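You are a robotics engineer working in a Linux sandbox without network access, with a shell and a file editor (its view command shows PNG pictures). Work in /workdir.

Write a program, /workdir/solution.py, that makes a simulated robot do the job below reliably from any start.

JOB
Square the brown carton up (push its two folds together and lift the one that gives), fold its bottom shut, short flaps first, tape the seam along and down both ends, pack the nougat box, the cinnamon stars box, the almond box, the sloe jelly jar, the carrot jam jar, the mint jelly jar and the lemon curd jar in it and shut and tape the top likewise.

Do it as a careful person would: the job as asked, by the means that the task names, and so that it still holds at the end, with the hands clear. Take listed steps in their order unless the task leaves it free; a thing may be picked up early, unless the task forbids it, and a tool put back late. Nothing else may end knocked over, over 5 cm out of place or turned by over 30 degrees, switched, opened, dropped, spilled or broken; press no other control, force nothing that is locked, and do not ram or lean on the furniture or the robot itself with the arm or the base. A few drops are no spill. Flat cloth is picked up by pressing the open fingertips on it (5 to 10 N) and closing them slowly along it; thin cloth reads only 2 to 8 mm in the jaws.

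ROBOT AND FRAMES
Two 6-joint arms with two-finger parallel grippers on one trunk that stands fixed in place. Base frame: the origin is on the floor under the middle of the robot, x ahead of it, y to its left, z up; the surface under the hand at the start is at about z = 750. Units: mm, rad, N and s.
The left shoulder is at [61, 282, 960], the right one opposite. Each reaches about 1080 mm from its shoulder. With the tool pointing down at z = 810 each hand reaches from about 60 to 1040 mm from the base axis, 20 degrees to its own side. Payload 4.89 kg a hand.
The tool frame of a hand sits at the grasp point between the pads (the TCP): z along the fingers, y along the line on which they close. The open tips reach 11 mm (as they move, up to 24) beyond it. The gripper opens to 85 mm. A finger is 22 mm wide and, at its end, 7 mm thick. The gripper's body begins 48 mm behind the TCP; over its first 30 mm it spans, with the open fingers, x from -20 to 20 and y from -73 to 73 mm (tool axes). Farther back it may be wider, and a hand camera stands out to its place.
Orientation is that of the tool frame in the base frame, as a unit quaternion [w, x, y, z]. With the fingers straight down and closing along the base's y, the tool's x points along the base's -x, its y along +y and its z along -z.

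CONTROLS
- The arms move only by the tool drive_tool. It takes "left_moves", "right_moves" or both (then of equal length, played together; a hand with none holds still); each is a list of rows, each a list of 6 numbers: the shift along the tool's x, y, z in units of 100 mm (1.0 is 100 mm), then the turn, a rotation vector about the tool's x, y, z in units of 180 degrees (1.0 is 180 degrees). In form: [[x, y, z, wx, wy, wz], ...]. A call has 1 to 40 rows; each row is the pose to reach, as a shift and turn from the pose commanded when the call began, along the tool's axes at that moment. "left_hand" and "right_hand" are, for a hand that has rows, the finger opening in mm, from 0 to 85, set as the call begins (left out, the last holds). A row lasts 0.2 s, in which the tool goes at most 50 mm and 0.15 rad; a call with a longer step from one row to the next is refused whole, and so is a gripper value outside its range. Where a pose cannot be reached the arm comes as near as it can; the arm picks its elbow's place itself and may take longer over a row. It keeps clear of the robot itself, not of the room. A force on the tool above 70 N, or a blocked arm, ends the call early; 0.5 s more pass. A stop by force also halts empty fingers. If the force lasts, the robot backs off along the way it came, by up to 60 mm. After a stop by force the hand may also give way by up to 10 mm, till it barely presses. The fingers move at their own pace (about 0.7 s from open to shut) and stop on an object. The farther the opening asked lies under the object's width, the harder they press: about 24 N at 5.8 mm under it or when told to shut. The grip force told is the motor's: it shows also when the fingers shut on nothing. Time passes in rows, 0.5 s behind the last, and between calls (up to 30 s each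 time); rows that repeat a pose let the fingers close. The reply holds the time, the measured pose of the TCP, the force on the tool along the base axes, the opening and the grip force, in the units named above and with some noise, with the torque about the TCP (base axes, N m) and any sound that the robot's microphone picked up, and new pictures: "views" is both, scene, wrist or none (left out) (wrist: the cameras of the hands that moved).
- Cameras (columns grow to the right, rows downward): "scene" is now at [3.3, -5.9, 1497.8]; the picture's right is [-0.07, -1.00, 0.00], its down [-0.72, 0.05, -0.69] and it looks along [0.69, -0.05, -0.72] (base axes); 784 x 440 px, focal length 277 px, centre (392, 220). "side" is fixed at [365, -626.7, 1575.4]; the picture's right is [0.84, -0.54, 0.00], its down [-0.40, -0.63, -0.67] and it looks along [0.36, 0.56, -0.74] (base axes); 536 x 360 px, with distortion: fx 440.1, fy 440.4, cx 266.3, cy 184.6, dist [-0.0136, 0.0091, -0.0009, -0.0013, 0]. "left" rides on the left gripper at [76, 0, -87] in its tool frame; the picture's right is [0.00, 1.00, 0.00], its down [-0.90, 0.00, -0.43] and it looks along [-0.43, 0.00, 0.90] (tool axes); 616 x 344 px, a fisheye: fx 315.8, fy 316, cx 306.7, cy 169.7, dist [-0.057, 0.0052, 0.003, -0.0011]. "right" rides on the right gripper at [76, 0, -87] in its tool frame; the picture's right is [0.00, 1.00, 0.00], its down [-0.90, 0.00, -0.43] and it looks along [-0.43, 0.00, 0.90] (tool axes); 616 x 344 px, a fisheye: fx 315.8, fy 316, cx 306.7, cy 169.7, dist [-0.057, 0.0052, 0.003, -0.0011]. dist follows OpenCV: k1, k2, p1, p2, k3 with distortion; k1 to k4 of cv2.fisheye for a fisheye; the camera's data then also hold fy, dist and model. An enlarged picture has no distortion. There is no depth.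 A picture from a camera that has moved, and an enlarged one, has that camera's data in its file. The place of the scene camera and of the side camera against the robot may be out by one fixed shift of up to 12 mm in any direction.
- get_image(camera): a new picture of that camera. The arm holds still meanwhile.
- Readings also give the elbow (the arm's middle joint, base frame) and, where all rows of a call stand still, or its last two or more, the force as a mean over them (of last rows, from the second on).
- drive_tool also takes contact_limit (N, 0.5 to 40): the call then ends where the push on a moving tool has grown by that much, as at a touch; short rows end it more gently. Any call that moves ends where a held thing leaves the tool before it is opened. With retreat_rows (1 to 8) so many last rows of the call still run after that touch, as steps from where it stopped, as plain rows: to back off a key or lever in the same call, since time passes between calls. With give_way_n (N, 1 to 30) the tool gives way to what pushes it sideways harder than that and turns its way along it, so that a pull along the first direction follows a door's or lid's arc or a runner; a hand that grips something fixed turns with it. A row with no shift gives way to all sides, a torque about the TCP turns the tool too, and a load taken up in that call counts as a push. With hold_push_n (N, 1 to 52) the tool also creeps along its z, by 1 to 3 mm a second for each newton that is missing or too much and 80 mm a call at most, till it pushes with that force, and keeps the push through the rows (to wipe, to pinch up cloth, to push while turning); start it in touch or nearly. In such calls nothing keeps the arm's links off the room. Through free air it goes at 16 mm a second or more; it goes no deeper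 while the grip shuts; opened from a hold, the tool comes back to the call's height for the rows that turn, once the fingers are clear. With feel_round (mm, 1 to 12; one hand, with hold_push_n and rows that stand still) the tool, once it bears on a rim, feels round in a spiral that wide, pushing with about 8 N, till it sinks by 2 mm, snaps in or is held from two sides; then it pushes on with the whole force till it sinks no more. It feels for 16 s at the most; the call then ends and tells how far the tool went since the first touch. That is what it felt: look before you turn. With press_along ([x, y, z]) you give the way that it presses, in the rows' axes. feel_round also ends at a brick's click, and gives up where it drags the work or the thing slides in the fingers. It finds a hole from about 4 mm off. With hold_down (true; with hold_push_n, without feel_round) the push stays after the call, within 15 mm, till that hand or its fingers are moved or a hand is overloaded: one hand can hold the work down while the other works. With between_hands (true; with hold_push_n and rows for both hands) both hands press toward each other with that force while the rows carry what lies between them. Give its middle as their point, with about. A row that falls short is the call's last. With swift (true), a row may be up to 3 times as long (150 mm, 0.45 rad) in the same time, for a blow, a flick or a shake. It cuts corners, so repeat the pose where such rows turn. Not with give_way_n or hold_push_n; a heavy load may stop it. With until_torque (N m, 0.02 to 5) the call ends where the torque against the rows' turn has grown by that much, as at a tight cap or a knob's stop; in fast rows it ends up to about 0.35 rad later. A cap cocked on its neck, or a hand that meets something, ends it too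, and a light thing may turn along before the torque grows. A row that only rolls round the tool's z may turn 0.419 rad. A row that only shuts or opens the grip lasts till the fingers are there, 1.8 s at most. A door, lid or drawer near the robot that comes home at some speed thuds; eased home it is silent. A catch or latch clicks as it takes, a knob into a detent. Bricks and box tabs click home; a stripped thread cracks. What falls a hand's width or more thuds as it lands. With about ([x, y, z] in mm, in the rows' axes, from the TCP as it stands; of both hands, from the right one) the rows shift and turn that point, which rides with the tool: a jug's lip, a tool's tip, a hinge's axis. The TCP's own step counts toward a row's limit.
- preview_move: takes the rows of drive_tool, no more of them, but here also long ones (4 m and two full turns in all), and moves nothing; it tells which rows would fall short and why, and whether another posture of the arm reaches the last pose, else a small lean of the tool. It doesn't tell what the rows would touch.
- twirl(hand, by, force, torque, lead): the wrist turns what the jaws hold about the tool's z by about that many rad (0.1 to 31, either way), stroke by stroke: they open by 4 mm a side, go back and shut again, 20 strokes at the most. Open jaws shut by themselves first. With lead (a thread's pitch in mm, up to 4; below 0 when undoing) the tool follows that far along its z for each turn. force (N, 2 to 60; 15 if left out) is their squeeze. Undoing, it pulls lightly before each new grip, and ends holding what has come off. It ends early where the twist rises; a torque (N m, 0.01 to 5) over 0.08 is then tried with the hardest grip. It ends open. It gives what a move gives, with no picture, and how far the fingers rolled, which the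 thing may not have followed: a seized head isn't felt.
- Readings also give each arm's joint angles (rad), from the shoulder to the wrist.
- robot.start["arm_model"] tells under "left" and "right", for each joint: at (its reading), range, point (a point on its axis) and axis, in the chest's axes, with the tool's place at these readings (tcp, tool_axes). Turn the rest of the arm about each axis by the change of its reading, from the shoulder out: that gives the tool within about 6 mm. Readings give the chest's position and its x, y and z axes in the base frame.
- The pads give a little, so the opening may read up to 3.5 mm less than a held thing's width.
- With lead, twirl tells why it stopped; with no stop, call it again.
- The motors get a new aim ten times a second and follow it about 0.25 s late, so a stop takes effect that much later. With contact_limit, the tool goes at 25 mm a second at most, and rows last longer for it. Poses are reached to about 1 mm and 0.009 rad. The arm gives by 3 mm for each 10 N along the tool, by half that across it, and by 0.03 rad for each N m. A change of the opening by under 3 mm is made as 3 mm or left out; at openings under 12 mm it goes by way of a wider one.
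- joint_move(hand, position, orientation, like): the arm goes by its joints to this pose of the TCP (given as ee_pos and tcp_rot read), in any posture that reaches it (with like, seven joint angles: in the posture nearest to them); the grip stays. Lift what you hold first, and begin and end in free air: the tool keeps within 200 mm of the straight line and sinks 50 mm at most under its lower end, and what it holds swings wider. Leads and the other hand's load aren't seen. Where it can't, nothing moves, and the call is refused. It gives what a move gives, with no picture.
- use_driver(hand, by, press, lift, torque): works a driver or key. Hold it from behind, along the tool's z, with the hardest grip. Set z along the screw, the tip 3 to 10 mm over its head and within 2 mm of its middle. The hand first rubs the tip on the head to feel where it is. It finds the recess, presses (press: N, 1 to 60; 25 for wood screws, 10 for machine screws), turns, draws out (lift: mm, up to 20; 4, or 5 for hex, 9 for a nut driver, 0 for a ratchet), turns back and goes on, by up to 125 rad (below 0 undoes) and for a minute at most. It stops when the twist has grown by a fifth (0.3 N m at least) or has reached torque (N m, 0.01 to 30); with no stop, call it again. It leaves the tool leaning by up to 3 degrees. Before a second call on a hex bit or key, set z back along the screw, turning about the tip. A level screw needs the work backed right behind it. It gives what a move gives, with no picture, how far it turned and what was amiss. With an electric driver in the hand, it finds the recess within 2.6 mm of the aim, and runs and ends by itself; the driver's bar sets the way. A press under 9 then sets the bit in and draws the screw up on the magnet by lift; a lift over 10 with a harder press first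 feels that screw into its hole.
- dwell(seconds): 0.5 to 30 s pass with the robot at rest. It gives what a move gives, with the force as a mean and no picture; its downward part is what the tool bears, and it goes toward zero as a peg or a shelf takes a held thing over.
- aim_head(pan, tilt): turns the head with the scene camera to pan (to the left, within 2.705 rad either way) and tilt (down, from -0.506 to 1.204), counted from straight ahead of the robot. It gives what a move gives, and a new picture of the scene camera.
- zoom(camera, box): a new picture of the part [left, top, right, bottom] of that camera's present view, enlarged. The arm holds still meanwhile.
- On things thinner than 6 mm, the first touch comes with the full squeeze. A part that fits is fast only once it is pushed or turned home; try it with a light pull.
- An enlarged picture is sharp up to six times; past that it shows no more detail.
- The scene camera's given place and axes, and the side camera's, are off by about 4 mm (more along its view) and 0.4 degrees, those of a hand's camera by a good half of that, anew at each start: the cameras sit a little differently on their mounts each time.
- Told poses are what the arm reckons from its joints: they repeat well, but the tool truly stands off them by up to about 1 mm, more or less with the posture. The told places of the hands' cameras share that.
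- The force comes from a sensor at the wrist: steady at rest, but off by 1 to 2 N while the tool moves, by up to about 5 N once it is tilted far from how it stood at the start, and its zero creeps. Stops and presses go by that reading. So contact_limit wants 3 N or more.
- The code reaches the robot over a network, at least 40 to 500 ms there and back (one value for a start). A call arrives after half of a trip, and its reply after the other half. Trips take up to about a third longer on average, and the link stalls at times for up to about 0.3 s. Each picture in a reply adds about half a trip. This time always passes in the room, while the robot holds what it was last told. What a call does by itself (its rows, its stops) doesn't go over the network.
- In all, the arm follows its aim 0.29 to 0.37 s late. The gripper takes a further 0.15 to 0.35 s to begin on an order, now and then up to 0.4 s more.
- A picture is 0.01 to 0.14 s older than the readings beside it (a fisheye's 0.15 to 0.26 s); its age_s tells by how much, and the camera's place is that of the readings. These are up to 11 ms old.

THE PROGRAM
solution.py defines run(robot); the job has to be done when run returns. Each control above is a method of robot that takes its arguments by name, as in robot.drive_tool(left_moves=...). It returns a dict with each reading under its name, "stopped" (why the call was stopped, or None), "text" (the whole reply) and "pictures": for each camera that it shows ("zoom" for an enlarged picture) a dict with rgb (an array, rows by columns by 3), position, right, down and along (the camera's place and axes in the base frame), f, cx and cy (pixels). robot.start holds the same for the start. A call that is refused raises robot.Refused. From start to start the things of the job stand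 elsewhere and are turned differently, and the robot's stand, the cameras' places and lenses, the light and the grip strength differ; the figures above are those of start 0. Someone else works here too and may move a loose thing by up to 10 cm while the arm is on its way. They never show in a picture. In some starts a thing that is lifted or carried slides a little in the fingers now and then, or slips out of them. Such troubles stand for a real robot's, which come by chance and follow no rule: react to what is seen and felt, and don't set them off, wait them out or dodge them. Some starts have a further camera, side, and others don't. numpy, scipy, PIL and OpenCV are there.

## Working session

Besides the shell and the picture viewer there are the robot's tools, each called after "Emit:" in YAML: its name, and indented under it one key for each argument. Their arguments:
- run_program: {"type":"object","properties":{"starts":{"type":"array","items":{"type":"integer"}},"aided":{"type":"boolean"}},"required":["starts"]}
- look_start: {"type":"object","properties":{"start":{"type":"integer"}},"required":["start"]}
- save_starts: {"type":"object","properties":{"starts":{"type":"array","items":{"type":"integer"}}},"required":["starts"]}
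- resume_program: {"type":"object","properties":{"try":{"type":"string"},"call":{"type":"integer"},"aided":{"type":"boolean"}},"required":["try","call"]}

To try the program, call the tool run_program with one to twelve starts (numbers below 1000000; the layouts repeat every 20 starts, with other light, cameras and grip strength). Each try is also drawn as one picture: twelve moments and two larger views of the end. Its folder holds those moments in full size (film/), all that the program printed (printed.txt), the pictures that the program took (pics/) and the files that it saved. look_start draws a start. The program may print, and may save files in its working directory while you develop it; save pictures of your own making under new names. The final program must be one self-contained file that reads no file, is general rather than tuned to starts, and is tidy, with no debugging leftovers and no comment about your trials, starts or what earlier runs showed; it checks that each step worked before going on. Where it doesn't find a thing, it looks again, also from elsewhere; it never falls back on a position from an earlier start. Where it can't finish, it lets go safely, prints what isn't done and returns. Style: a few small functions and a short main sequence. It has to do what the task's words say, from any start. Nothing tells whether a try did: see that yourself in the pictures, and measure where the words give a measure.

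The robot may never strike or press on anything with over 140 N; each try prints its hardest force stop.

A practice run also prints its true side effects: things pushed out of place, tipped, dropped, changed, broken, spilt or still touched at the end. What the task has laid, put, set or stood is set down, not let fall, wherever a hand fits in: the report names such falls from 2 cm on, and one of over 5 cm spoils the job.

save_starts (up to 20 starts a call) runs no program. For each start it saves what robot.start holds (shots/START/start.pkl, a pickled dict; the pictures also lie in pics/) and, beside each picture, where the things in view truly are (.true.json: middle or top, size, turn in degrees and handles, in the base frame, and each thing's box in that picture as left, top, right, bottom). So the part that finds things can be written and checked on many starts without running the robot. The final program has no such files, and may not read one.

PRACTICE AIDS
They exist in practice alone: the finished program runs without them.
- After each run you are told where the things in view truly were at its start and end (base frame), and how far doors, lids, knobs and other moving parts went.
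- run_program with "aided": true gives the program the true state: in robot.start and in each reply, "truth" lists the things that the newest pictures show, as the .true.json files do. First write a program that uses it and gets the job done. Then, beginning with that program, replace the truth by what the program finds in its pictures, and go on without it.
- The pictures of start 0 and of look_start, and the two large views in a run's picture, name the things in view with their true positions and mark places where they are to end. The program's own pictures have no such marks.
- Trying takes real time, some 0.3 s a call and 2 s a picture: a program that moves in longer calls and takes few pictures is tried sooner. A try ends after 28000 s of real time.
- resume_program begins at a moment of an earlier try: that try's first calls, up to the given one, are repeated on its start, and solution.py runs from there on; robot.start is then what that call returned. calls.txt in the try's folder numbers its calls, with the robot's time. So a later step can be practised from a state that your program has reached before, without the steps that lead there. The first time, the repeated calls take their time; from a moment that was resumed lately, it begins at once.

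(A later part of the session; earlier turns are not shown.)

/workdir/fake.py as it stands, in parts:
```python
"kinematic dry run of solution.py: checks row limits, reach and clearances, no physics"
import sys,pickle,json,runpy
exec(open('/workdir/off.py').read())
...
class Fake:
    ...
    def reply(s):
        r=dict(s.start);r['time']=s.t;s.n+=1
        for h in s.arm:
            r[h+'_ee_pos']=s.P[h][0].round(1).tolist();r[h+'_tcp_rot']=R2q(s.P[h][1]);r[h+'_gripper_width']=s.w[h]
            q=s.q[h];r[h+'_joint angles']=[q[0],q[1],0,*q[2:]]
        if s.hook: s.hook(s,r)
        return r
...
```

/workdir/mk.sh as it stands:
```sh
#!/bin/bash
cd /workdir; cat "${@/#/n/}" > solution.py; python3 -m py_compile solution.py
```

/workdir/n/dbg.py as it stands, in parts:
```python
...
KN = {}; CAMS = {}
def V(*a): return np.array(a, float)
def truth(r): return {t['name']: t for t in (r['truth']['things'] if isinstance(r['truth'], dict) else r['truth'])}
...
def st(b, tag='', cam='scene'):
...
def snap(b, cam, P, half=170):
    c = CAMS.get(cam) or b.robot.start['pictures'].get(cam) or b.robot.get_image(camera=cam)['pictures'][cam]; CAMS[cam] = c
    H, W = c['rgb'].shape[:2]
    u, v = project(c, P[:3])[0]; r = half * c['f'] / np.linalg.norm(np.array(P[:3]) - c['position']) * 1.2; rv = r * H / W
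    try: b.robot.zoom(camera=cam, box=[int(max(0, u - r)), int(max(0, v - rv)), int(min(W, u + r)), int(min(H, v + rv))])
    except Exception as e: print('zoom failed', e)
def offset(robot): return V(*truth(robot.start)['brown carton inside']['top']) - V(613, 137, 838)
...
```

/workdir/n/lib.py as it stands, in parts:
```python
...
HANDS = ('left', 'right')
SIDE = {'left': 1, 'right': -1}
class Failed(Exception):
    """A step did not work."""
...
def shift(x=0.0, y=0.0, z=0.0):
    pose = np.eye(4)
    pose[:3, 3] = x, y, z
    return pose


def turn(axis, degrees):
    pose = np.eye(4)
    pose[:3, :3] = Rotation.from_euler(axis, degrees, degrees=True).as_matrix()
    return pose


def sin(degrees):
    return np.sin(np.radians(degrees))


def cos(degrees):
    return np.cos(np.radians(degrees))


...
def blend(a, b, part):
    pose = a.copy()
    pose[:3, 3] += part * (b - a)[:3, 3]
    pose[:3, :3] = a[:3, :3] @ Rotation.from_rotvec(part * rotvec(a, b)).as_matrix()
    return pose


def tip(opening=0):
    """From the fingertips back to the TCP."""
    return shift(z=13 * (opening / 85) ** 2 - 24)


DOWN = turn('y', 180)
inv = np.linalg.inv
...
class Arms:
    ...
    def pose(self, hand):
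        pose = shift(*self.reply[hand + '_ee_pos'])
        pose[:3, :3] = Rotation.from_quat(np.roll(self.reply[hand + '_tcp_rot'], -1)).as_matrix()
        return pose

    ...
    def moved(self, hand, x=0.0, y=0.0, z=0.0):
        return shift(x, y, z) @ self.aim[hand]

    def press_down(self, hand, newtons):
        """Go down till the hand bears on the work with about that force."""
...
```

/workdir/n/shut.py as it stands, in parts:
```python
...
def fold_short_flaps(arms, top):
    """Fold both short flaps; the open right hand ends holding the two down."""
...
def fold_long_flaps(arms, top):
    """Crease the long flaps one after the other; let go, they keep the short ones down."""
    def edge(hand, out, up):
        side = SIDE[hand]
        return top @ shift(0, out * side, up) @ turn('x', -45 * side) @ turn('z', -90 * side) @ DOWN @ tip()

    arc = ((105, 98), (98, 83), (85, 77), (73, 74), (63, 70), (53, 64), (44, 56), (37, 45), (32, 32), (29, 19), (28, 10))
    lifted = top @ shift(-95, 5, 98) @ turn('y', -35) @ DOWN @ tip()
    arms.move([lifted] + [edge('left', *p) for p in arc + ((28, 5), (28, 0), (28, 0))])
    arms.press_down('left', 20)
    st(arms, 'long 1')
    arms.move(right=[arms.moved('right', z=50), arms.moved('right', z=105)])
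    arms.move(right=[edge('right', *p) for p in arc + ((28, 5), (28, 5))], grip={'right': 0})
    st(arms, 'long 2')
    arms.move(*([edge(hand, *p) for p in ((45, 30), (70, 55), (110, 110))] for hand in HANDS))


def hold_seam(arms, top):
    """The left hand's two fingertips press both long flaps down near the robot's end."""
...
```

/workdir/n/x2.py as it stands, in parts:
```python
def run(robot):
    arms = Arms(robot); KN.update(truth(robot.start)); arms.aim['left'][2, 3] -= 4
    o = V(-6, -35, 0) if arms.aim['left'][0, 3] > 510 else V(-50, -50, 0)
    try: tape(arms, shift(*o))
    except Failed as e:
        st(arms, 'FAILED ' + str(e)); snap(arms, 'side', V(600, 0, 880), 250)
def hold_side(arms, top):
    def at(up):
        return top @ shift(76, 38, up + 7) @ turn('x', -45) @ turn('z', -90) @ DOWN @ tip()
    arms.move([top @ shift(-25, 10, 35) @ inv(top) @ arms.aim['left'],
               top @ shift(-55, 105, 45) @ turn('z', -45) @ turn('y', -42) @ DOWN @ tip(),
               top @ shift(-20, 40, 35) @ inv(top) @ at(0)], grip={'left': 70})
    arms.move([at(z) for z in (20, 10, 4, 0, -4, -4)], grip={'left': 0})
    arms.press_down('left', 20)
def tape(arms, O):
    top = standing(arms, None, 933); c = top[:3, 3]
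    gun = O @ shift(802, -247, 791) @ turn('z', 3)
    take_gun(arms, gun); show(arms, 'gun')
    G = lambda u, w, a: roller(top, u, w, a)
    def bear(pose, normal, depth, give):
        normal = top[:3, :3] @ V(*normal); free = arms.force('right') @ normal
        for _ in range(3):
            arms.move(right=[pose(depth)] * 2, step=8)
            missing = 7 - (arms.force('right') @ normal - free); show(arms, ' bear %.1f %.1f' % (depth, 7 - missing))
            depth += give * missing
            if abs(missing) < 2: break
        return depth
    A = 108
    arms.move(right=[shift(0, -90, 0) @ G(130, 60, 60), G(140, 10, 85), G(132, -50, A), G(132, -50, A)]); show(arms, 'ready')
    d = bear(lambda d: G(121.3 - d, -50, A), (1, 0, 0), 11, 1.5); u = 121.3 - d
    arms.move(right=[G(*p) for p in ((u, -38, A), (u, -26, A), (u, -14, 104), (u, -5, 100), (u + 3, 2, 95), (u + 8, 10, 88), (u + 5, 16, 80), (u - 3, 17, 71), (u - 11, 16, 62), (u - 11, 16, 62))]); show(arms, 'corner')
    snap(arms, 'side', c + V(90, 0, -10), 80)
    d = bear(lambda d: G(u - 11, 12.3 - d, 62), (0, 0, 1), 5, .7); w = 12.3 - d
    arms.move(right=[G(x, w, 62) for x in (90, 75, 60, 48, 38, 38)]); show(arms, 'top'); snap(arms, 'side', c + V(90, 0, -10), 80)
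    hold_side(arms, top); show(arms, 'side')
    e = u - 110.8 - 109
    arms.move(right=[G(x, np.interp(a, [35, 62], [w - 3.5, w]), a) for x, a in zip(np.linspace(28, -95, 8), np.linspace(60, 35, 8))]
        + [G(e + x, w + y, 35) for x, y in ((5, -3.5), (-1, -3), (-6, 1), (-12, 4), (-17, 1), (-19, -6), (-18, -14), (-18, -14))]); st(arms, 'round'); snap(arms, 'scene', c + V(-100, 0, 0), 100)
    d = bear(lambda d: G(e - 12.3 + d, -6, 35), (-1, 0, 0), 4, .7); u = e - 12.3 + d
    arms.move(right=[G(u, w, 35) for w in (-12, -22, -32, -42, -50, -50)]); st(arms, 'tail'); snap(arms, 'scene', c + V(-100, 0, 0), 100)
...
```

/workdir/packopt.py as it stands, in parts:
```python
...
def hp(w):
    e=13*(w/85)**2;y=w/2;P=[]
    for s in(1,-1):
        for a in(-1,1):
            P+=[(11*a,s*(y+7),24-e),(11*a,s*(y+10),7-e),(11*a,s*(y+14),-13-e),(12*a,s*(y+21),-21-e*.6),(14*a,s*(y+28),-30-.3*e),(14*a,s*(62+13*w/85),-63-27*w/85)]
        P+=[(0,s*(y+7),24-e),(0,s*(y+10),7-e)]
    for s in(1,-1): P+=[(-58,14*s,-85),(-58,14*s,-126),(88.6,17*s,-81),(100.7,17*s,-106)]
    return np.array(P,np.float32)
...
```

```bash
cd /workdir; cat > t2.py <<'E'
exec(open('packopt.py').read().split("if __name__")[0])
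import itertools
def ev(x,y,a,t,SL,SS,ZT=837):
    h=hp(48);ct,s=cos(t),sin(t);c,n=cos(a),sin(a)
    xx,z=-ct*h[:,0]-s*h[:,2],s*h[:,0]-ct*h[:,2]+ZT
    X,Y=c*xx-n*h[:,1]+x,n*xx+c*h[:,1]+y
    wx=105-np.abs(X)+np.maximum(z-858,0)*np.tan(np.radians(SS));wy=72.5-np.abs(Y)+np.maximum(z-862,0)*np.tan(np.radians(SL))
    fing=h[:,2]>-40
    soft=min(wx[fing].min(),wy[fing].min(),80-x,47.5-y)
    hard=np.maximum(np.minimum(wx,wy),z-935)[~fing].min()
    box=np.maximum(X-31,z-830).min()
    jar=np.maximum(np.hypot(X-x,Y+y)-22,z-834).min()
    return soft,hard,min(box,x-56),min(jar,2*y-50)
for SL,SS in((30,0),(40,0),(30,30),(40,40)):
  for TM in (0,15,25,35):
    R=[]
    for x,y,a,t in itertools.product(range(62,76,2),range(28,40,2),range(0,360,10),[v for v in range(-35,36,5) if abs(v)<=TM and abs(v)>=TM-10]):
        e=ev(x,y,a,t,SL,SS);R.append((round(min(e[0]+5,*e[1:]),1),x,y,a,t,np.round(e,1).tolist()))
    print(SL,SS,TM,max(R))
E
python3 t2.py
```

```text
30 0 0 (np.float64(-12.3), 62, 38, 320, 0, [-10.7, -12.3, 2.6, 20.9])
30 0 15 (np.float64(4.8), 62, 30, 30, -15, [-0.2, 6.5, 5.4, 5.0])
30 0 25 (np.float64(8.0), 68, 34, 220, 25, [3.0, 8.0, 8.4, 13.9])
30 0 35 (np.float64(8.5), 68, 32, 210, 35, [3.5, 19.2, 12.0, 10.6])
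40 0 0 (np.float64(-12.3), 62, 38, 320, 0, [-9.1, -12.3, 2.6, 20.9])
40 0 15 (np.float64(5.0), 62, 30, 30, -15, [1.4, 6.5, 5.4, 5.0])
40 0 25 (np.float64(8.0), 68, 34, 220, 25, [3.0, 8.0, 8.4, 13.9])
40 0 35 (np.float64(8.5), 68, 32, 210, 35, [3.5, 19.2, 12.0, 10.6])
30 30 0 (np.float64(4.3), 66, 28, 320, 0, [-0.7, 6.9, 4.7, 4.5])
30 30 15 (np.float64(8.0), 70, 30, 220, 15, [3.0, 20.9, 9.6, 9.1])
30 30 25 (np.float64(8.0), 70, 30, 220, 15, [3.0, 20.9, 9.6, 9.1])
30 30 35 (np.float64(8.5), 68, 32, 210, 35, [3.5, 24.4, 12.0, 10.6])
40 40 0 (np.float64(4.5), 68, 28, 320, 0, [0.9, 21.5, 6.7, 4.5])
40 40 15 (np.float64(8.2), 70, 30, 220, 10, [3.2, 30.2, 9.2, 8.7])
40 40 25 (np.float64(8.0), 70, 32, 220, 15, [3.0, 37.2, 9.6, 12.7])
40 40 35 (np.float64(8.5), 68, 32, 210, 35, [3.5, 34.7, 12.0, 10.6])
```

```bash
cd /workdir; cat off.py | head -70; python3 -c "
import pickle
s=pickle.load(open('shots/0/start.pkl','rb'));print(s.keys());print([j['range'] for j in s['arm_model']['left']['joints']] if 'joints' in s['arm_model']['left'] else s['arm_model']['left'])"; grep -n "rip" runs/024_start14/calls.txt | head -3
```

```text
import pickle
exec(open('/workdir/dev/base.py').read()); exec(open('/workdir/dev/kin.py').read())
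np.set_printoptions(precision=2,suppress=True,linewidth=150)
S=pickle.load(open('/workdir/shots/0/start.pkl','rb'))
ARM={h:Arm(S,h) for h in('left','right')}
def chk(h,poses,verbose=True):
    a=ARM[h];q=a.at;cur=a.fk(q)
    for P in poses:
        P=(np.array(P[0],float),P[1])
        tr=a.track(interp(cur,P),q);q=tr[-1][0];cur=P
        if verbose: print(h,P[0],'ok' if all(t[1] for t in tr) else 'FAIL',q,'wrist',a.fk(q,True)[2][3:5].round().tolist())
    return q
def cam(f):
    c=json.load(open(f+'.json')); c['rgb']=cv2.imread(f+'.png')[:,:,::-1].copy(); return c
def tri(obs):
    A=np.zeros((3,3));bb=np.zeros(3);L=[]
    for c,uv in obs:
        d=ray(c,uv)[0];M=np.eye(3)-np.outer(d,d);A+=M;bb+=M@np.array(c['position']);L.append((M,np.array(c['position'])))
    p=np.linalg.solve(A,bb);return p,[round(np.linalg.norm(M@(p-o)),1) for M,o in L]
def _near(P1,A1,P2,A2):
    n=np.linalg.lstsq(np.c_[A1,-A2],P2-P1,rcond=None)[0];return P1+A1*n[0]
def body(h,q):
    "spheres (x,y,z,r) along one arm"
    p,R,J,A=ARM[h].fk(q,True);w2=_near(J[3],A[3],J[4],A[4]);w3=_near(J[4],A[4],J[5],A[5])
    n=(w2-J[3])/np.linalg.norm(w2-J[3]);u=(w3-w2)/100;z=R[:,2]
    C=[(J[0]+n*138,J[2]+n*131,58),(J[2]+n*131,J[2],60),(J[2],J[3],45),(J[3]-n*20,w2,45),(w2-u*25,w3,45),(w3-z*25,p-z*110,43),(p-z*100+R[:,0]*80,p-z*95,22)]
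    return np.vstack([np.c_[np.linspace(a,b,7),[r]*7] for a,b,r in C])
def gap(A,B): return (np.linalg.norm(A[:,None,:3]-B[None,:,:3],axis=2)-A[:,None,3]-B[None,:,3]).min()
def chk2(seq,n=6):
    q={h:ARM[h].at for h in ARM};cur={h:ARM[h].fk(q[h]) for h in ARM}
    for S_ in seq:
        tr={h:ARM[h].track(interp(cur[h],S_.get(h,cur[h]),n),q[h]) for h in ARM}
        g=min(gap(body('left',a[0]),body('right',b[0])) for a,b in zip(tr['left'],tr['right']))
        for h in ARM: q[h]=tr[h][-1][0];cur[h]=S_.get(h,cur[h])
        B={h:body(h,q[h]) for h in ARM}
        print('gap %4.0f'%g,*[f"| {h[0]} {'ok  ' if all(t[1] for t in tr[h]) else 'FAIL'} {q[h]} xmin {B[h][21:,0].min():.0f} low {(B[h][:,2]-B[h][:,3]).min():.0f}" for h in S_])
def hand(p,R,w):
    e=13*(w/85)**2;y=w/2
    P=[(x,s*(y+5),z-e,7) for s in(1,-1) for x in(-5,5) for z in(17,5,-7)]+[(0,s*(y+12-e/3),-28-e/2,17) for s in(1,-1)]+[(0,s*(45+w/7),-58,18) for s in(1,-1)]+[(0,s*28,-50,18) for s in(1,-1)]+[(0,0,-75,27),(0,0,-112,38),(-36,0,-100,22),(80,0,-97,24),(50,0,-115,14)]
    P=np.array(P,float);return np.c_[p+P[:,:3]@R.T,P[:,3]]
def boxgap(S,c,half,yaw):
    d=np.abs((S[:,:3]-c)@rz(yaw))-half
    return (np.linalg.norm(np.maximum(d,0),axis=1)+np.minimum(d.max(1),0)-S[:,3]).min()
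dict_keys(['stopped', 'text', 'time', 'left_ee_pos', 'left_tcp_rot', 'left_ft_force', 'left_ft_torque', 'left_gripper_width', 'left_grasp_force', 'left_joint angles', 'left_elbow', 'right_ee_pos', 'right_tcp_rot', 'right_ft_force', 'right_ft_torque', 'right_gripper_width', 'right_grasp_force', 'right_joint angles', 'right_elbow', 'chest position', 'chest axes', 'head pan, tilt', 'pictures', 'arm_model'])
{'at': [-0.00768, 0.12881, 0.0, 1.60082, 1.72997, 1.57045, -0.00681], 'range': [[-2.96706, 2.96706], [-1.65806, 1.95477], [0.0, 0.0], [0.03491, 2.86234], [-1.15192, 4.76475], [-2.96706, 2.96706], [-3.05433, 3.05433]], 'point': [[60.0, 420.0, 0.0], [61.1, 282.0, 0.0], [61.1, 282.0, 0.0], [114.7, 413.4, 421.5], [501.7, 416.4, 359.4], [502.7, 289.4, 359.4], [602.7, 290.1, 259.5]], 'axis': [[0.0, 0.0, -1.0], [-0.0077, 1.0, 0.0], [0.0, 0.0, 0.0], [-0.0077, 1.0, 0.0], [0.0077, -1.0, 0.0], [1.0, 0.0077, 0.0002], [-0.0002, 0.0003, 1.0]], 'slides': [False, False, False, False, False, False, False], 'tcp': [602.7, 290.1, 117.4], 'tool_axes': [[-1.0, -0.0009, -0.0002], [-0.0009, 1.0, -0.0003], [0.0002, -0.0003, -1.0]]}
```

```bash
cd /workdir; python3 - <<'E'
exec(open('t2.py').read().split("for SL,SS in")[0])
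for sg in (1,-1):
  for TM in (20,25,30,35):
    R=[]
    for x,y,a in itertools.product(range(62,76,2),range(28,40,2),range(0,360,5)):
        e=ev(x,y,a,sg*TM,30,0);R.append((round(min(e[0]+5,*e[1:]),1),x,y,a,sg*TM,np.round(e,1).tolist()))
    print(*sorted(R)[-2:],sep='\n')
h=hp(70)
for y in (-47,0,47):
  for t in range(-25,30,5):
    ct,s=cos(t),sin(t);xx,z=-ct*h[:,0]-s*h[:,2],s*h[:,0]-ct*h[:,2]+833;Y=xx+y
    wy=72.5-np.abs(Y)+np.maximum(z-862,0)*np.tan(np.radians(28));print((y,t,int(np.maximum(wy,z-930).min())),end=' ')
  print()
E
```

```text
(np.float64(7.3), 66, 30, 215, 20, [3.8, 8.4, 7.8, 7.3])
(np.float64(7.3), 68, 30, 215, 20, [3.8, 8.4, 9.8, 7.3])
(np.float64(8.3), 66, 32, 215, 25, [3.5, 12.9, 8.3, 11.5])
(np.float64(8.5), 68, 32, 215, 25, [3.5, 12.9, 10.3, 11.5])
(np.float64(8.4), 66, 30, 215, 30, [5.3, 16.4, 8.9, 8.4])
(np.float64(8.9), 66, 32, 215, 30, [3.9, 16.4, 8.9, 12.0])
(np.float64(8.5), 68, 32, 210, 35, [3.5, 19.2, 12.0, 10.6])
(np.float64(9.0), 66, 30, 215, 35, [4.5, 19.2, 9.5, 9.0])
(np.float64(7.3), 66, 30, 35, -20, [3.8, 10.1, 7.8, 7.3])
(np.float64(7.3), 68, 30, 35, -20, [3.8, 8.1, 9.8, 7.3])
(np.float64(8.3), 66, 32, 35, -25, [3.5, 15.9, 8.3, 11.5])
(np.float64(8.5), 68, 32, 35, -25, [3.5, 13.9, 10.3, 11.5])
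(np.float64(8.4), 66, 30, 35, -30, [5.3, 17.7, 8.9, 8.4])
(np.float64(8.9), 66, 32, 35, -30, [3.9, 19.7, 8.9, 12.0])
(np.float64(8.5), 68, 32, 30, -35, [3.5, 20.5, 12.0, 10.6])
(np.float64(8.7), 66, 30, 35, -35, [4.5, 8.7, 9.5, 9.0])
(-47, -25, -61) (-47, -20, -51) (-47, -15, -41) (-47, -10, -32) (-47, -5, -24) (-47, 0, -16) (-47, 5, -8) (-47, 10, -1) (-47, 15, 4) (-47, 20, 9) (-47, 25, 9) 
(0, -25, -43) (0, -20, -31) (0, -15, -20) (0, -10, -10) (0, -5, 0) (0, 0, 11) (0, 5, 22) (0, 10, 24) (0, 15, 14) (0, 20, 5) (0, 25, -3) 
(47, -25, -3) (47, -20, 7) (47, -15, 10) (47, -10, 12) (47, -5, 7) (47, 0, -2) (47, 5, -12) (47, 10, -22) (47, 15, -29) (47, 20, -36) (47, 25, -44) 
```

```bash
cd /workdir; python3 - <<'E'
s=open('n/shut.py').read()
s=s[:s.index("def hold_side")]
s=s.replace("arc = ((105, 98), (98, 83), (85, 77), (73, 74), (63, 70),","arc = ((145, 95), (138, 50), (120, 48), (103, 58), (87, 67), (73, 72), (63, 70),")
s=s.replace("    st(arms, 'long 1')\n","").replace("    st(arms, 'long 2')\n","")
s+='''def hold_behind(arms, top):
    """The left hand gets out of the gun's way and holds the carton down behind it."""
    def at(up):
        return top @ shift(80, 16, up + 7) @ turn('x', -45) @ turn('z', -90) @ DOWN @ tip()

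    arms.move([top @ shift(-25, 10, 35) @ inv(top) @ arms.aim['left'],
               top @ shift(-55, 105, 45) @ turn('z', -45) @ turn('y', -42) @ DOWN @ tip(),
               top @ shift(-10, 55, 32) @ inv(top) @ at(0)], grip={'left': 70})
    arms.move([at(z) for z in (18, 10, 4, 0, -4, -5, -5)], grip={'left': 0})
    arms.press_down('left', 22)


GUN_GRASP = shift(-194, 33.3, 1) @ turn('y', -45) @ DOWN


def take_gun(arms, gun):
    """gun: the roller's middle, x away from the handle."""
    grasp = gun @ GUN_GRASP
    arms.move(right=[shift(-20, 0, 190) @ grasp, grasp @ shift(z=-70)], grip={'right': 50})
    arms.move(right=[grasp @ shift(z=-back) for back in (45, 22, 8, 0)])
    arms.move(right=[grasp] * 3, grip={'right': 0})
    arms.move(right=shift(0, -40, 180) @ grasp, step=40)


def put_gun_back(arms, gun):
    grasp = gun @ GUN_GRASP
    arms.move(arms.moved('left', 0, 110, 120), shift(0, -90, 90) @ arms.aim['right'])
    arms.move(right=[shift(0, -40, 180) @ grasp] + [shift(z=z) @ grasp for z in (60, 25, 10, 3, 0)])
    arms.move(right=[grasp] * 2, grip={'right': 50})
    arms.move(right=[grasp @ shift(z=-40), shift(-40, 0, 170) @ grasp])


def bear_on(arms, pose, normal, depth, give):
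    """Press the roller on a face. pose(depth) aims that far behind it; the depth that is right comes back."""
    free = arms.force('right') @ normal
    for _ in range(4):
        arms.move(right=[pose(depth)] * 2, step=8)
        missing = 6.5 - (arms.force('right') @ normal - free)
        show(arms, ' bear %.1f %.1f' % (depth, 6.5 - missing))
        depth += give * missing
        if abs(missing) < 2:
            return depth
    raise Failed('the roller found no hold on the carton')


def tape(arms, top):
    """Roll the tape up the far wall, along the seam and down the near wall, and cut it there."""
    def roller(along, up, lean):
        return top @ shift(along, 0, up) @ turn('y', lean) @ turn('x', 90) @ GUN_GRASP

    def roll(*points):
        arms.move(right=[roller(*point) for point in points])

    ahead, upward = top[:3, 0], top[:3, 2]
    arms.move(right=[shift(y=-90) @ roller(130, 60, 60), roller(140, 10, 85)] + [roller(132, -48, LEAN)] * 2)
    far = 121 - bear_on(arms, lambda depth: roller(121 - depth, -48, LEAN), ahead, 11, 1.5)
    roll(*((far, up, LEAN) for up in (-37, -26, -15, -5)))
    show(arms, 'wall')
    roll((far + 3, 2, 92), (far + 8, 10, 86), (far + 5, 16, 79), (far - 3, 17, 71), *[(far - 12, 17, 62)] * 2)
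    up = 12 - bear_on(arms, lambda depth: roller(far - 12, 12 - depth, 62), upward, 5, 0.8)
    roll(*((along, up, 62) for along in (88, 74, 58, 42, 28)))
    show(arms, 'top')
    hold_behind(arms, top)
    edge = far - 220
    roll(*zip(np.linspace(16, edge + 14, 8), np.linspace(up, up - 3.5, 8), np.linspace(60, 35, 8)),
         *((edge + a, up + b, 35) for a, b in ((5, -3.5), (-1, -3), (-6, 1), (-12, 4), (-17, 1), (-19, -6), (-18, -14), (-18, -14))))
    show(arms, 'round')
    near = edge - 12 + bear_on(arms, lambda depth: roller(edge - 12 + depth, -6, 35), -ahead, 8, 0.9)
    roll(*((near, -down, 35) for down in (14, 24, 34, 43, 50)), *((near + 1, -50, lean) for lean in (40, 45, 49, 52, 52)))
    show(arms, 'cut')
    roll((near - 12, -50, 52), (near - 30, -40, 52))


LEAN = 96
'''
open('n/shut.py','w').write(s)
open('n/pack.py','w').write('''# ---------------------------------------------------------------- turning over and packing

def turn_over(arms, carton, spot):
    """Both hands take the carton by its long walls and turn it over, a quarter at a time, onto spot."""
    def hands(frame, lean, gap):
        return [frame @ turn('y', lean) @ shift(y=SIDE[hand] * (76.5 + gap)) @ turn('x', -35 * SIDE[hand])
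                @ turn('z', -90 * SIDE[hand]) @ DOWN @ tip(45) @ shift(11) for hand in HANDS]

    def move(*steps, **options):
        arms.move(*zip(*(hands(*step) for step in steps)), **options)

    move((carton @ shift(-30, 0, 260), -20, 90), (carton @ shift(z=125), -60, 40), grip={'left': 45, 'right': 45})
    for start, below, beside in ((carton, 111, 109), (spot, 109, 60)):
        at = start @ shift(z=below)
        move((at, -60, 20), (at, -60, 10), (at, -60, 10))
        free = arms.force('left')[1] - arms.force('right')[1]
        gap = -2
        for _ in range(4):
            move((at, -60, gap), (at, -60, gap), step=5)
            missing = 11 - (arms.force('left')[1] - arms.force('right')[1] - free) / 2
            show(arms, ' squeeze %.1f %.1f' % (gap, 11 - missing))
            gap -= 0.22 * missing
            if abs(missing) < 5:
                break
        else:
            raise Failed('the hands found no hold on the carton')
        move((shift(z=10) @ at, -60, gap),
             *((blend(start, spot, a / 90) @ shift(z=below * cos(a) + beside * sin(a) + 14), a - 60, gap)
               for a in np.linspace(7.5, 90, 12)), (spot @ shift(z=beside + 8), 30, gap))
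        st(arms, 'turned')
        move(*((spot @ shift(z=beside + z), 30, gap) for z in (4, 1, 0, 0)))
        show(arms, 'set')
        move((spot @ shift(z=beside), 30, 6), (spot @ shift(z=beside + 5), 30, 20))
    move((spot @ shift(z=130), 25, 35), (spot @ shift(z=230), 0, 50))


def spread_long_flaps(arms, top):
    """Bend both long flaps outward, out of the hands' way."""
    def at(hand, out, up):
        side = SIDE[hand]
        return top @ shift(0, out * side, up) @ turn('x', -10 * side) @ turn('z', -90 * side) @ DOWN @ tip() @ shift(-11)

    arc = [(74.5 + 52 * sin(a) - 2 * cos(a), 52 * cos(a) + 2 * sin(a) - 2) for a in (0, 15, 30, 45, 58, 70, 80, 80)]
    path = [(100, 125), (58, 105), (56, 75), (58, 52), *arc, (112, 40), (100, 70), (110, 130)]
    arms.move(*([at(hand, *point) for point in path] for hand in HANDS), grip={'left': 0, 'right': 0})


THINGS = ('nougat box', 'cinnamon stars box', 'almond box',
          'sloe jelly jar', 'carrot jam jar', 'mint jelly jar', 'lemon curd jar')
# Places in the carton: x, y, and the hand's yaw and tilt there.
BOX_PLACES = ((0, 46, 90, -12), (0, 0, 90, 8), (0, -46, 90, 22))
JAR_PLACES = ((68, -32, -35, -26), (68, 32, 35, -26), (-68, -32, 35, 26), (-68, 32, -35, 26))


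def pack_one(arms, name, place, thing, carton):
    x, y, yaw, tilt = place
    jar = 'jar' in name
    height, width = (64, 42) if jar else (60, 62)
    hand = 'left' if thing[1, 3] > carton[1, 3] else 'right'
    grip = shift(z=height + 2) @ turn('y', tilt) @ DOWN
    heading = yaw if jar else (np.degrees(np.arctan2(thing[1, 0], thing[0, 0])) + 110) % 180 - 20
    grasp = shift(*thing[:3, 3]) @ turn('z', heading) @ grip
    goal = carton @ shift(x, y, 8) @ turn('z', yaw) @ grip
    arms.move(**{hand: [shift(z=190) @ grasp, shift(z=90) @ grasp]}, grip={hand: width + 16})
    arms.move(**{hand: [shift(z=z) @ grasp for z in (50, 25, 10, 0)]})
    arms.move(**{hand: [grasp] * 2}, grip={hand: 0})
    show(arms, 'held ' + name)
    over = carton @ shift(-0.3 * x, -0.3 * y) @ inv(carton) @ goal
    arms.move(**{hand: [shift(z=20) @ grasp, shift(z=200) @ grasp, shift(z=195) @ over, shift(z=90) @ goal] + [shift(z=76) @ goal] * 2})
    touched = arms.move(**{hand: shift(z=-2) @ goal}, contact_limit=5)
    show(arms, 'placed %s %.1f' % (touched, arms.pose(hand)[2, 3] - goal[2, 3]))
    arms.move(**{hand: [arms.aim[hand]] * 2}, grip={hand: width + 7})
    arms.move(**{hand: [shift(z=25) @ goal, shift(z=150) @ over]})
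    return hand
''')
open('n/x2.py','w').write('''def run(robot):
    arms = Arms(robot); KN.update(truth(robot.start)); arms.aim['left'][2, 3] -= 4
    o = V(-6, -35, 0) if arms.aim['left'][0, 3] > 510 else V(-50, -50, 0)
    try: rest(arms, o)
    except Failed as e:
        st(arms, 'FAILED ' + str(e)); snap(arms, 'side', V(600, 0, 880), 250)
def where(arms, guess, tag):
    st(arms, tag)
    if 'FAKE' in globals(): return guess
    t = KN['brown carton inside']; return shift(*t['top'][:2], 762) @ turn('z', (t['yaw'] + 90) % 180 - 90)
def rest(arms, o):
    O = shift(*o); spot = shift(max(605 + o[0], 530), 45 + o[1], 762); c = spot[:3, 3] + V(0, 0, 100)
    gun = O @ shift(802, -247, 791) @ turn('z', 3)
    take_gun(arms, gun)
    tape(arms, where(arms, spot, 'gun') @ shift(z=171))
    put_gun_back(arms, gun); snap(arms, 'scene', c); snap(arms, 'side', c)
    turn_over(arms, where(arms, spot, 'taped'), spot)
    carton = where(arms, spot, 'over')
    if 'FAKE' not in globals() and KN['brown carton inside']['top'][2] > 775: raise Failed('not upright')
    spread_long_flaps(arms, carton @ shift(z=100)); carton = where(arms, spot, 'spread'); snap(arms, 'scene', c)
    park = {h: spot @ shift(0, 260 * SIDE[h], 290) @ turn('z', -45 * SIDE[h]) @ DOWN for h in HANDS}
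    arms.move(*park.values())
    for name, place in zip(THINGS, BOX_PLACES + JAR_PLACES):
        t = FAKE.T[name] if 'FAKE' in globals() else KN[name]
        hand = pack_one(arms, name, place, shift(*t['centre'][:2], 762) @ turn('z', t['yaw']), carton)
        arms.move(**{hand: park[hand]})
        carton = where(arms, spot, 'packed')
        if name in KN: print('    in carton', (inv(carton) @ [*KN[name]['centre'], 1])[:3].round(), KN[name]['yaw'], KN[name]['tilt'])
    snap(arms, 'scene', c)
    top = carton @ shift(z=100)
    fold_short_flaps(arms, top); top = where(arms, spot, 'shorts') @ shift(z=100)
    fold_long_flaps(arms, top); top = where(arms, spot, 'creased') @ shift(z=100)
    hold_seam(arms, top); st(arms, 'held')
    t = KN.get('red tape gun')
    if 'FAKE' not in globals(): gun = shift(*t['centre'][:2], 791) @ turn('z', t['yaw']) @ shift(142, -50.5)
    take_gun(arms, gun)
    tape(arms, where(arms, spot, 'gun') @ shift(z=100))
    put_gun_back(arms, gun); st(arms, 'end'); snap(arms, 'scene', c); snap(arms, 'side', c)
''')
E
python3 - <<'E'
exec(open('/workdir/n/lib.py').read())
print(inv(shift(658,-204)@turn('z',3))@[802,-247,0,1])
E
sed -i 's/import sys,pickle,json,runpy/import sys,pickle,json,runpy/' fake.py
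cat > n/xf.py <<'E'
def run(robot):
    o = offset(robot); o[2] = 0; arms = Arms(robot); global bear_on
    bear_on = lambda arms, pose, n, d, g: (arms.move(right=[pose(d)] * 2, step=8), d)[1]
    cnt = [0]
    def force(h): cnt[0] += 1; return V(0, SIDE[h] * 11 * ((cnt[0] - 1) // 2 % 2), 20)
    arms.force = force; arms.press_down = lambda *a: 0
    global snap, show; snap = lambda *a: 0
    show = lambda b, tag='': print('%.0f %s' % (b.reply['time'], tag), end='; ')
    hold_seam(arms, shift(max(605 + o[0], 530), 45 + o[1], 933)); rest(arms, o)
E
./mk.sh lib.py dbg.py open.py shut.py pack.py x2.py xf.py; python3 fake.py 14 | cut -c1-400
```

```text
[141.55220689 -50.47744769   0.           1.        ]
11 gun; 19 wall; 25 top; 34 round; 39 cut; 49 taped; 56  squeeze -2.0 11.0; 60 turned; 61 set; 67  squeeze -2.0 11.0; 71 turned; 73 set; 76 over; 80 spread;   !! near call 37 {'r-nougat box': (6, 3)}
  !! near call 38 {'r-nougat box': (-7, 1)}
89 held nougat box;   !! near call 39 {'r-nougat box': (-3, 0)}
97 placed False -2.0; 102 packed;   !! near call 45 {'r-cinnamon stars box': (6, 3)}
  !! near call 46 {'r-cinnamon stars box': (-7, 1)}
108 held cinnamon stars box;   !! near call 47 {'r-cinnamon stars box': (-3, 0)}
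116 placed False -2.0; 121 packed;   !! REACH call 52 {'right': (5, True, array([-0.1 ,  1.  ,  0.35,  0.97,  1.61, -0.09]))}
  !! near call 53 {'r-almond box': (6, 3)}
  !! near call 54 {'r-almond box': (-7, 1)}
127 held almond box;   !! REACH call 55 {'right': (4, True, array([-0.1 ,  1.02,  0.29,  0.93,  1.61, -0.09]))}
  !! near call 55 {'r-almond box': (-3, 0)}
136 placed False -2.0; 140 packed;   !! near call 61 {'l-sloe jelly jar': (1, 3)}
  !! near call 62 {'l-sloe jelly jar': (-12, 1)}
146 held sloe jelly jar;   !! near call 63 {'l-sloe jelly jar': (-2, 0)}
154 placed False -2.0; 159 packed;   !! near call 69 {'l-carrot jam jar': (0, 3)}
  !! near call 70 {'l-carrot jam jar': (-12, 1)}
166 held carrot jam jar;   !! near call 71 {'l-carrot jam jar': (-2, 0)}
174 placed False -2.0; 179 packed;   !! near call 77 {'l-mint jelly jar': (-4, 3)}
  !! near call 78 {'l-mint jelly jar': (-13, 1)}
186 held mint jelly jar;   !! near call 79 {'l-mint jelly jar': (-2, 0)}
194 placed False -2.0; 200 packed;   !! near call 85 {'l-lemon curd jar': (1, 3)}
  !! near call 86 {'l-lemon curd jar': (-11, 1)}
205 held lemon curd jar;   !! near call 87 {'l-lemon curd jar': (-2, 0)}
213 placed False -2.0; 218 packed; 222 shorts; 237 creased; 241 held; 250 gun; 258 wall; 263 top; 273 round; 277 cut; 288 end; time 287.6399999999998 calls 117
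```

```bash
cd /workdir; python3 - <<'E'
s=open('n/pack.py').read()
s=s.replace("    arms.move(**{hand: [shift(z=190) @ grasp, shift(z=90) @ grasp]}","    high = shift(min(0, carton[0, 3] + 150 - thing[0, 3]), 0, 190) @ grasp\n    arms.move(**{hand: [high, shift(z=80) @ grasp]}")
s=s.replace("[shift(z=20) @ grasp, shift(z=200) @ grasp, shift(z=195) @ over,","[shift(z=20) @ grasp, shift(z=80) @ grasp, high, shift(z=185) @ over,")
open('n/pack.py','w').write(s)
s=open('n/x2.py').read()
s=s.replace("        arms.move(**{hand: park[hand]})\n","        if name in ('almond box', 'lemon curd jar'): arms.move(**{hand: park[hand]})\n")
open('n/x2.py','w').write(s)
E
./mk.sh lib.py dbg.py open.py shut.py pack.py x2.py xf.py; for n in 14 1; do python3 fake.py $n | tr ';' '\n' | grep '!!' | grep -v "near.*{'.-[a-z ]*\(box\|jar\)': ([-0-9]*, [013])}" | cut -c1-200; done
./mk.sh lib.py dbg.py open.py shut.py pack.py x2.py
```

```text
   !! REACH call 50 {'right': (13, False, array([-0.11,  1.45, -0.28,  0.79,  1.61, -0.1 ]))}
  !! REACH call 51 {'right': (3, False, array([-0.1 ,  1.56, -0.3 ,  0.87,  1.61, -0.1 ]))}
  !! REACH call 52 {'right': (1, False, array([-0.1 ,  1.56, -0.3 ,  0.87,  1.61, -0.1 ]))}
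   !! REACH call 53 {'right': (20, False, array([ 0.48,  1.86, -1.22,  0.46,  1.91, -1.06]))}
  !! REACH call 54 {'right': (1, False, array([ 0.48,  2.01, -1.3 ,  0.53,  1.91, -1.06]))}
   !! REACH call 55 {'right': (1, False, array([ 0.48,  2.01, -1.3 ,  0.53,  1.91, -1.06]))}
  !! REACH call 56 {'right': (3, False, array([ 0.49,  1.7 , -1.07,  0.43,  1.91, -1.04]))}
  !! REACH call 57 {'right': (5, False, array([ 0.04,  1.69, -1.49,  0.2 ,  1.57, -0.75]))}
   !! REACH call 87 {'right': (19, False, array([ 0.33,  2.06, -1.52,  0.59,  1.44, -1.24]))}
   !! REACH call 89 {'right': (3, False, array([ 0.33,  1.84, -1.4 ,  0.49,  1.44, -1.24]))}
  !! REACH call 90 {'right': (18, False, array([ 0.11,  2.24, -1.76,  0.58,  0.79, -1.42]))}
  !! near call 90 {'r-table': (-2, 4)}
  !! REACH call 91 {'right': (3, False, array([-0.03,  2.  , -1.73,  0.24,  0.79, -1.61]))}
  !! near call 91 {'r-table': (4, 3)}
   !! near call 92 {'r-table': (4, 0)}
   !! REACH call 93 {'right': (13, False, array([ 0.  ,  2.72, -2.38,  1.13,  1.53, -0.04]))}
  !! near call 93 {'r-table': (2, 0)}
  !! REACH call 94 {'right': (3, False, array([ 0.01,  2.79, -2.23,  1.35,  1.54, -0.03]))}
  !! REACH call 95 {'right': (2, False, array([ 0.01,  2.79, -2.23,  1.35,  1.54, -0.03]))}
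  !! REACH call 96 {'right': (4, False, array([-0.09,  2.29, -2.23,  0.84,  1.47, -0.1 ]))}
   !! REACH call 97 {'right': (19, False, array([ 0.13,  1.67, -0.79,  0.9 ,  0.78,  1.76]))}
  !! near call 97 {'r-table': (6, 4)}
  !! REACH call 98 {'right': (3, False, array([ 0.14,  1.72, -0.91,  0.84,  0.78,  1.77]))}
  !! REACH call 99 {'right': (3, False, array([ 0.14,  1.63, -0.84,  0.82,  0.78,  1.77]))}
   !! REACH call 100 {'right': (6, False, array([ 0.19,  2.  , -1.69,  0.95,  0.89,  1.79]))}
  !! REACH call 101 {'right': (2, False, array([ 0.19,  2.02, -1.7 ,  0.96,  0.89,  1.79]))}
  !! REACH call 102 {'right': (4, False, array([ 0.22,  2.06, -1.89,  0.82,  0.9 ,  1.81]))}
   !! REACH call 105 {'right': (15, False, array([ 0.46,  2.54, -2.56,  1.1 ,  1.19,  1.85]))}
   !! REACH call 106 {'right': (2, False, array([ 0.44,  2.53, -2.54,  1.11,  1.17,  1.84]))}
  !! REACH call 107 {'right': (9, False, array([ 0.34,  2.38, -2.41,  0.83,  1.02,  1.88]))}
   !! REACH call 108 {'right': (1, False, array([ 0.37,  2.34, -2.46,  0.76,  1.05,  1.91]))}
  !! REACH call 109 {'right': (3, False, array([ 0.07,  1.89, -2.47,  0.13,  0.83,  1.65]))}
  !! REACH call 110 {'right': (19, False, array([ 0.01,  2.79, -2.23,  1.35,  1.54, -0.03]))}
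  !! near call 110 {'r-table': (3, 7)}
  !! REACH call 111 {'right': (1, False, array([ 0.01,  2.79, -2.23,  1.35,  1.54, -0.03]))}
  !! REACH call 112 {'right': (3, False, array([ 0.01,  2.32, -2.31,  0.8 ,  1.54, -0.03]))}
```

```bash
cd /workdir; python3 - <<'E'
s=open('n/pack.py').read()
s=s[:s.index("# Places in the carton")]+'''# Places in the carton: x, y and the ways (yaw, tilt) in which the hand fits in there.
PLACES = ((0, 46, ((90, -12), (-90, 18))), (0, -46, ((-90, -12), (90, 18))), (0, 0, ((90, 0), (90, 12), (-90, 0), (-90, 12))),
          (68, -32, ((-35, -26),)), (68, 32, ((35, -26),)), (-68, -32, ((35, 26),)), (-68, 32, ((-35, 26),)))


def yaw_of(pose):
    return np.degrees(np.arctan2(pose[1, 0], pose[0, 0]))


def room(pose, opening, blocks):
    """How far the hand stays from the nearest block, each given by its top's middle and half its sides."""
    finger = opening / 2 + 10
    corners = ((11, finger, 20), (-11, finger, 20), (14, finger + 18, -30), (-14, finger + 18, -30),
               (14, 73, -80), (-14, 73, -80), (-58, 14, -85), (-58, 14, -126), (89, 17, -81), (101, 17, -106))
    points = pose @ np.array([(x, y * side, z, 1) for x, y, z in corners for side in (1, 0, -1) if side or abs(x) > 14]).T
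    return min((np.abs(p[:2].T) - half).clip(p[2:3].T).max(axis=1).min()
               for top, half in blocks for p in [inv(top) @ points])


def stretch(hand, pose):
    """From the shoulder to the first joint of the wrist."""
    wrist = (pose @ [0, 0, -242, 1])[:3] - [61, 282 * SIDE[hand], 960]
    offset = np.cross(pose[:3, 2], np.cross([0, 0, 1], wrist))
    return np.linalg.norm(wrist - 100 * offset / np.linalg.norm(offset))


def choose_grip(hand, name, thing, ways, blocks):
    """The hand's heading at the thing, and its yaw and tilt in the carton."""
    headings = range(-150, 151, 15) if 'jar' in name else [(yaw_of(thing) + a) % 360 - 180 for a in (90, 270)]

    def merit(heading, yaw, tilt):
        pose = shift(*thing[:3, 3]) @ turn('z', heading) @ turn('y', tilt) @ DOWN
        spare = min(room(pose, 58 if 'jar' in name else 76, blocks), 795 - stretch(hand, shift(z=80) @ pose),
                    2 * (165 - abs(heading)))
        return min(spare, 20) - abs(heading - yaw) / 40 - abs(heading) / 60

    return max(((heading, *way) for heading in headings for way in ways), key=lambda grip: merit(*grip))


def pack_one(arms, name, place, thing, carton, blocks):
    """thing: the middle of its top."""
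    x, y, ways = place
    height, width = (64, 42) if 'jar' in name else (60, 62)
    hand = 'left' if thing[1, 3] > carton[1, 3] else 'right'
    heading, yaw, tilt = choose_grip(hand, name, thing, ways, blocks)
    print(name, heading, yaw, tilt)
    grip = shift(z=2) @ turn('y', tilt) @ DOWN
    grasp = shift(*thing[:3, 3]) @ turn('z', heading) @ grip
    goal = carton @ shift(x, y, 8 + height) @ turn('z', yaw) @ grip
    high = shift(min(0, carton[0, 3] + 150 - thing[0, 3]), 0, 190) @ grasp
    arms.move(**{hand: unwound(arms.aim[hand], high) + [shift(z=80) @ grasp]}, grip={hand: width + 15})
    arms.move(**{hand: [shift(z=z) @ grasp for z in (50, 25, 10, 0)]})
    arms.move(**{hand: [grasp] * 2}, grip={hand: 0})
    show(arms, 'held ' + name)
    over = carton @ shift(-0.3 * x, -0.3 * y) @ inv(carton) @ goal
    arms.move(**{hand: [shift(z=20) @ grasp, shift(z=80) @ grasp, high, *unwound(high, shift(z=185) @ over),
                        shift(z=90) @ goal] + [shift(z=76) @ goal] * 2})
    touched = arms.move(**{hand: shift(z=-2) @ goal}, contact_limit=5)
    show(arms, 'placed %s %.1f' % (touched, arms.pose(hand)[2, 3] - goal[2, 3]))
    arms.move(**{hand: [arms.aim[hand]] * 2}, grip={hand: width + 7})
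    arms.move(**{hand: [shift(z=25) @ goal, shift(z=150) @ over]})
    return hand


def unwound(start, end):
    """The way from one downward pose to another on which the wrist does not wind up."""
    a, b = (yaw_of(pose @ DOWN) for pose in (start, end))
    if abs(a - b) < 150:
        return [end]
    return [shift(*(start + end)[:3, 3] / 2) @ turn('z', (a + b) / 2) @ DOWN, end]
'''
open('n/pack.py','w').write(s)
s=open('n/x2.py').read()
a=s.index("    for name, place in zip(THINGS");b=s.index("        if name in ('almond")
s=s[:a]+'''    def top_of(name):
        t = FAKE.T[name] if 'FAKE' in globals() else KN[name]
        return shift(*t['centre'][:2], 826 if 'jar' in name else 822) @ turn('z', t['yaw'])
    for k, (name, place) in enumerate(zip(THINGS, PLACES)):
        blocks = [(top_of(n), (25, 25) if 'jar' in n else (31, 17)) for n in THINGS[k + 1:]]
        blocks += [(carton @ shift(z=172), (109, 120)), (O @ shift(1000, 20, 1015), (95, 210)), (gun @ shift(-104, 61, 34), (50, 50))]
        hand = pack_one(arms, name, place, top_of(name), carton, blocks)
'''+s[b:]
open('n/x2.py','w').write(s)
E
./mk.sh lib.py dbg.py open.py shut.py pack.py x2.py xf.py; for n in 14 1 17 15; do python3 fake.py $n | tr ';' '\n' | grep '!!\|[0-9] -\?[0-9]* -\?[0-9]*$\|calls' | grep -v "near.*{'.-[a-z ]*\(box\|jar\)': ([-0-9]*, [0123])}" | cut -c1-200 | head -16; done
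./mk.sh lib.py dbg.py open.py shut.py pack.py x2.py
```

```text
 nougat box -56.0 -90 18
 cinnamon stars box 0.0 -90 -12
 almond box 0.0 90 0
 sloe jelly jar -30 -35 -26
 carrot jam jar 30 35 -26
 mint jelly jar 30 35 26
 lemon curd jar -30 -35 26
 time 277.83999999999986 calls 112
 nougat box -13.0 90 -12
 cinnamon stars box 17.0 90 18
 almond box 0.0 90 0
 sloe jelly jar -30 -35 -26
 carrot jam jar 30 35 -26
 mint jelly jar 30 35 26
 lemon curd jar -30 -35 26
 time 277.03999999999985 calls 112
   !! REACH call 16 {'right': (4, True, array([ 0.41, -0.13,  2.81,  3.79,  1.14,  1.83]))}
 nougat box -87.0 -90 18
 cinnamon stars box 17.0 90 18
  !! near call 43 {'r-leaflet': (7, 15)}
  !! near call 44 {'r-leaflet': (-12, 3), 'r-cinnamon stars box': (5, 3)}
  !! near call 45 {'r-cinnamon stars box': (-7, 1), 'r-leaflet': (-12, 1)}
   !! near call 46 {'r-cinnamon stars box': (-3, 0), 'r-leaflet': (-7, 0)}
 almond box -78.0 -90 0
 sloe jelly jar -30 -35 -26
 carrot jam jar 30 35 -26
 mint jelly jar 30 35 26
 lemon curd jar -30 -35 26
   !! REACH call 105 {'right': (15, False, array([0.45, 0.06, 2.86, 4.04, 1.18, 1.84]))}
   !! REACH call 106 {'right': (2, True, array([0.41, 0.06, 2.84, 4.01, 1.14, 1.83]))}
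  !! REACH call 107 {'right': (5, True, array([0.36, 0.2 , 2.84, 4.07, 1.08, 1.83]))}
 time 282.2399999999998 calls 112
 nougat box -69.0 -90 18
 cinnamon stars box 0.0 -90 -12
 almond box 0.0 90 0
 sloe jelly jar -30 -35 -26
 carrot jam jar 105 35 -26
  !! near call 65 {'l-leaflet': (4, 19)}
  !! near call 66 {'l-leaflet': (4, 0), 'l-carrot jam jar': (1, 3), 'l-leaffoot': (2, 3)}
  !! near call 67 {'l-carrot jam jar': (-12, 1), 'l-leaflet': (4, 0), 'l-leaffoot': (2, 0)}
 mint jelly jar 30 35 26
 lemon curd jar -15 -35 26
  !! near call 80 {'l-leaflet': (4, 3), 'l-lemon curd jar': (-4, 3)}
  !! near call 81 {'l-lemon curd jar': (-14, 1), 'l-leaflet': (4, 0)}
   !! near call 82 {'l-lemon curd jar': (-2, 0), 'l-leaflet': (7, 0)}
 time 280.4399999999999 calls 112
```

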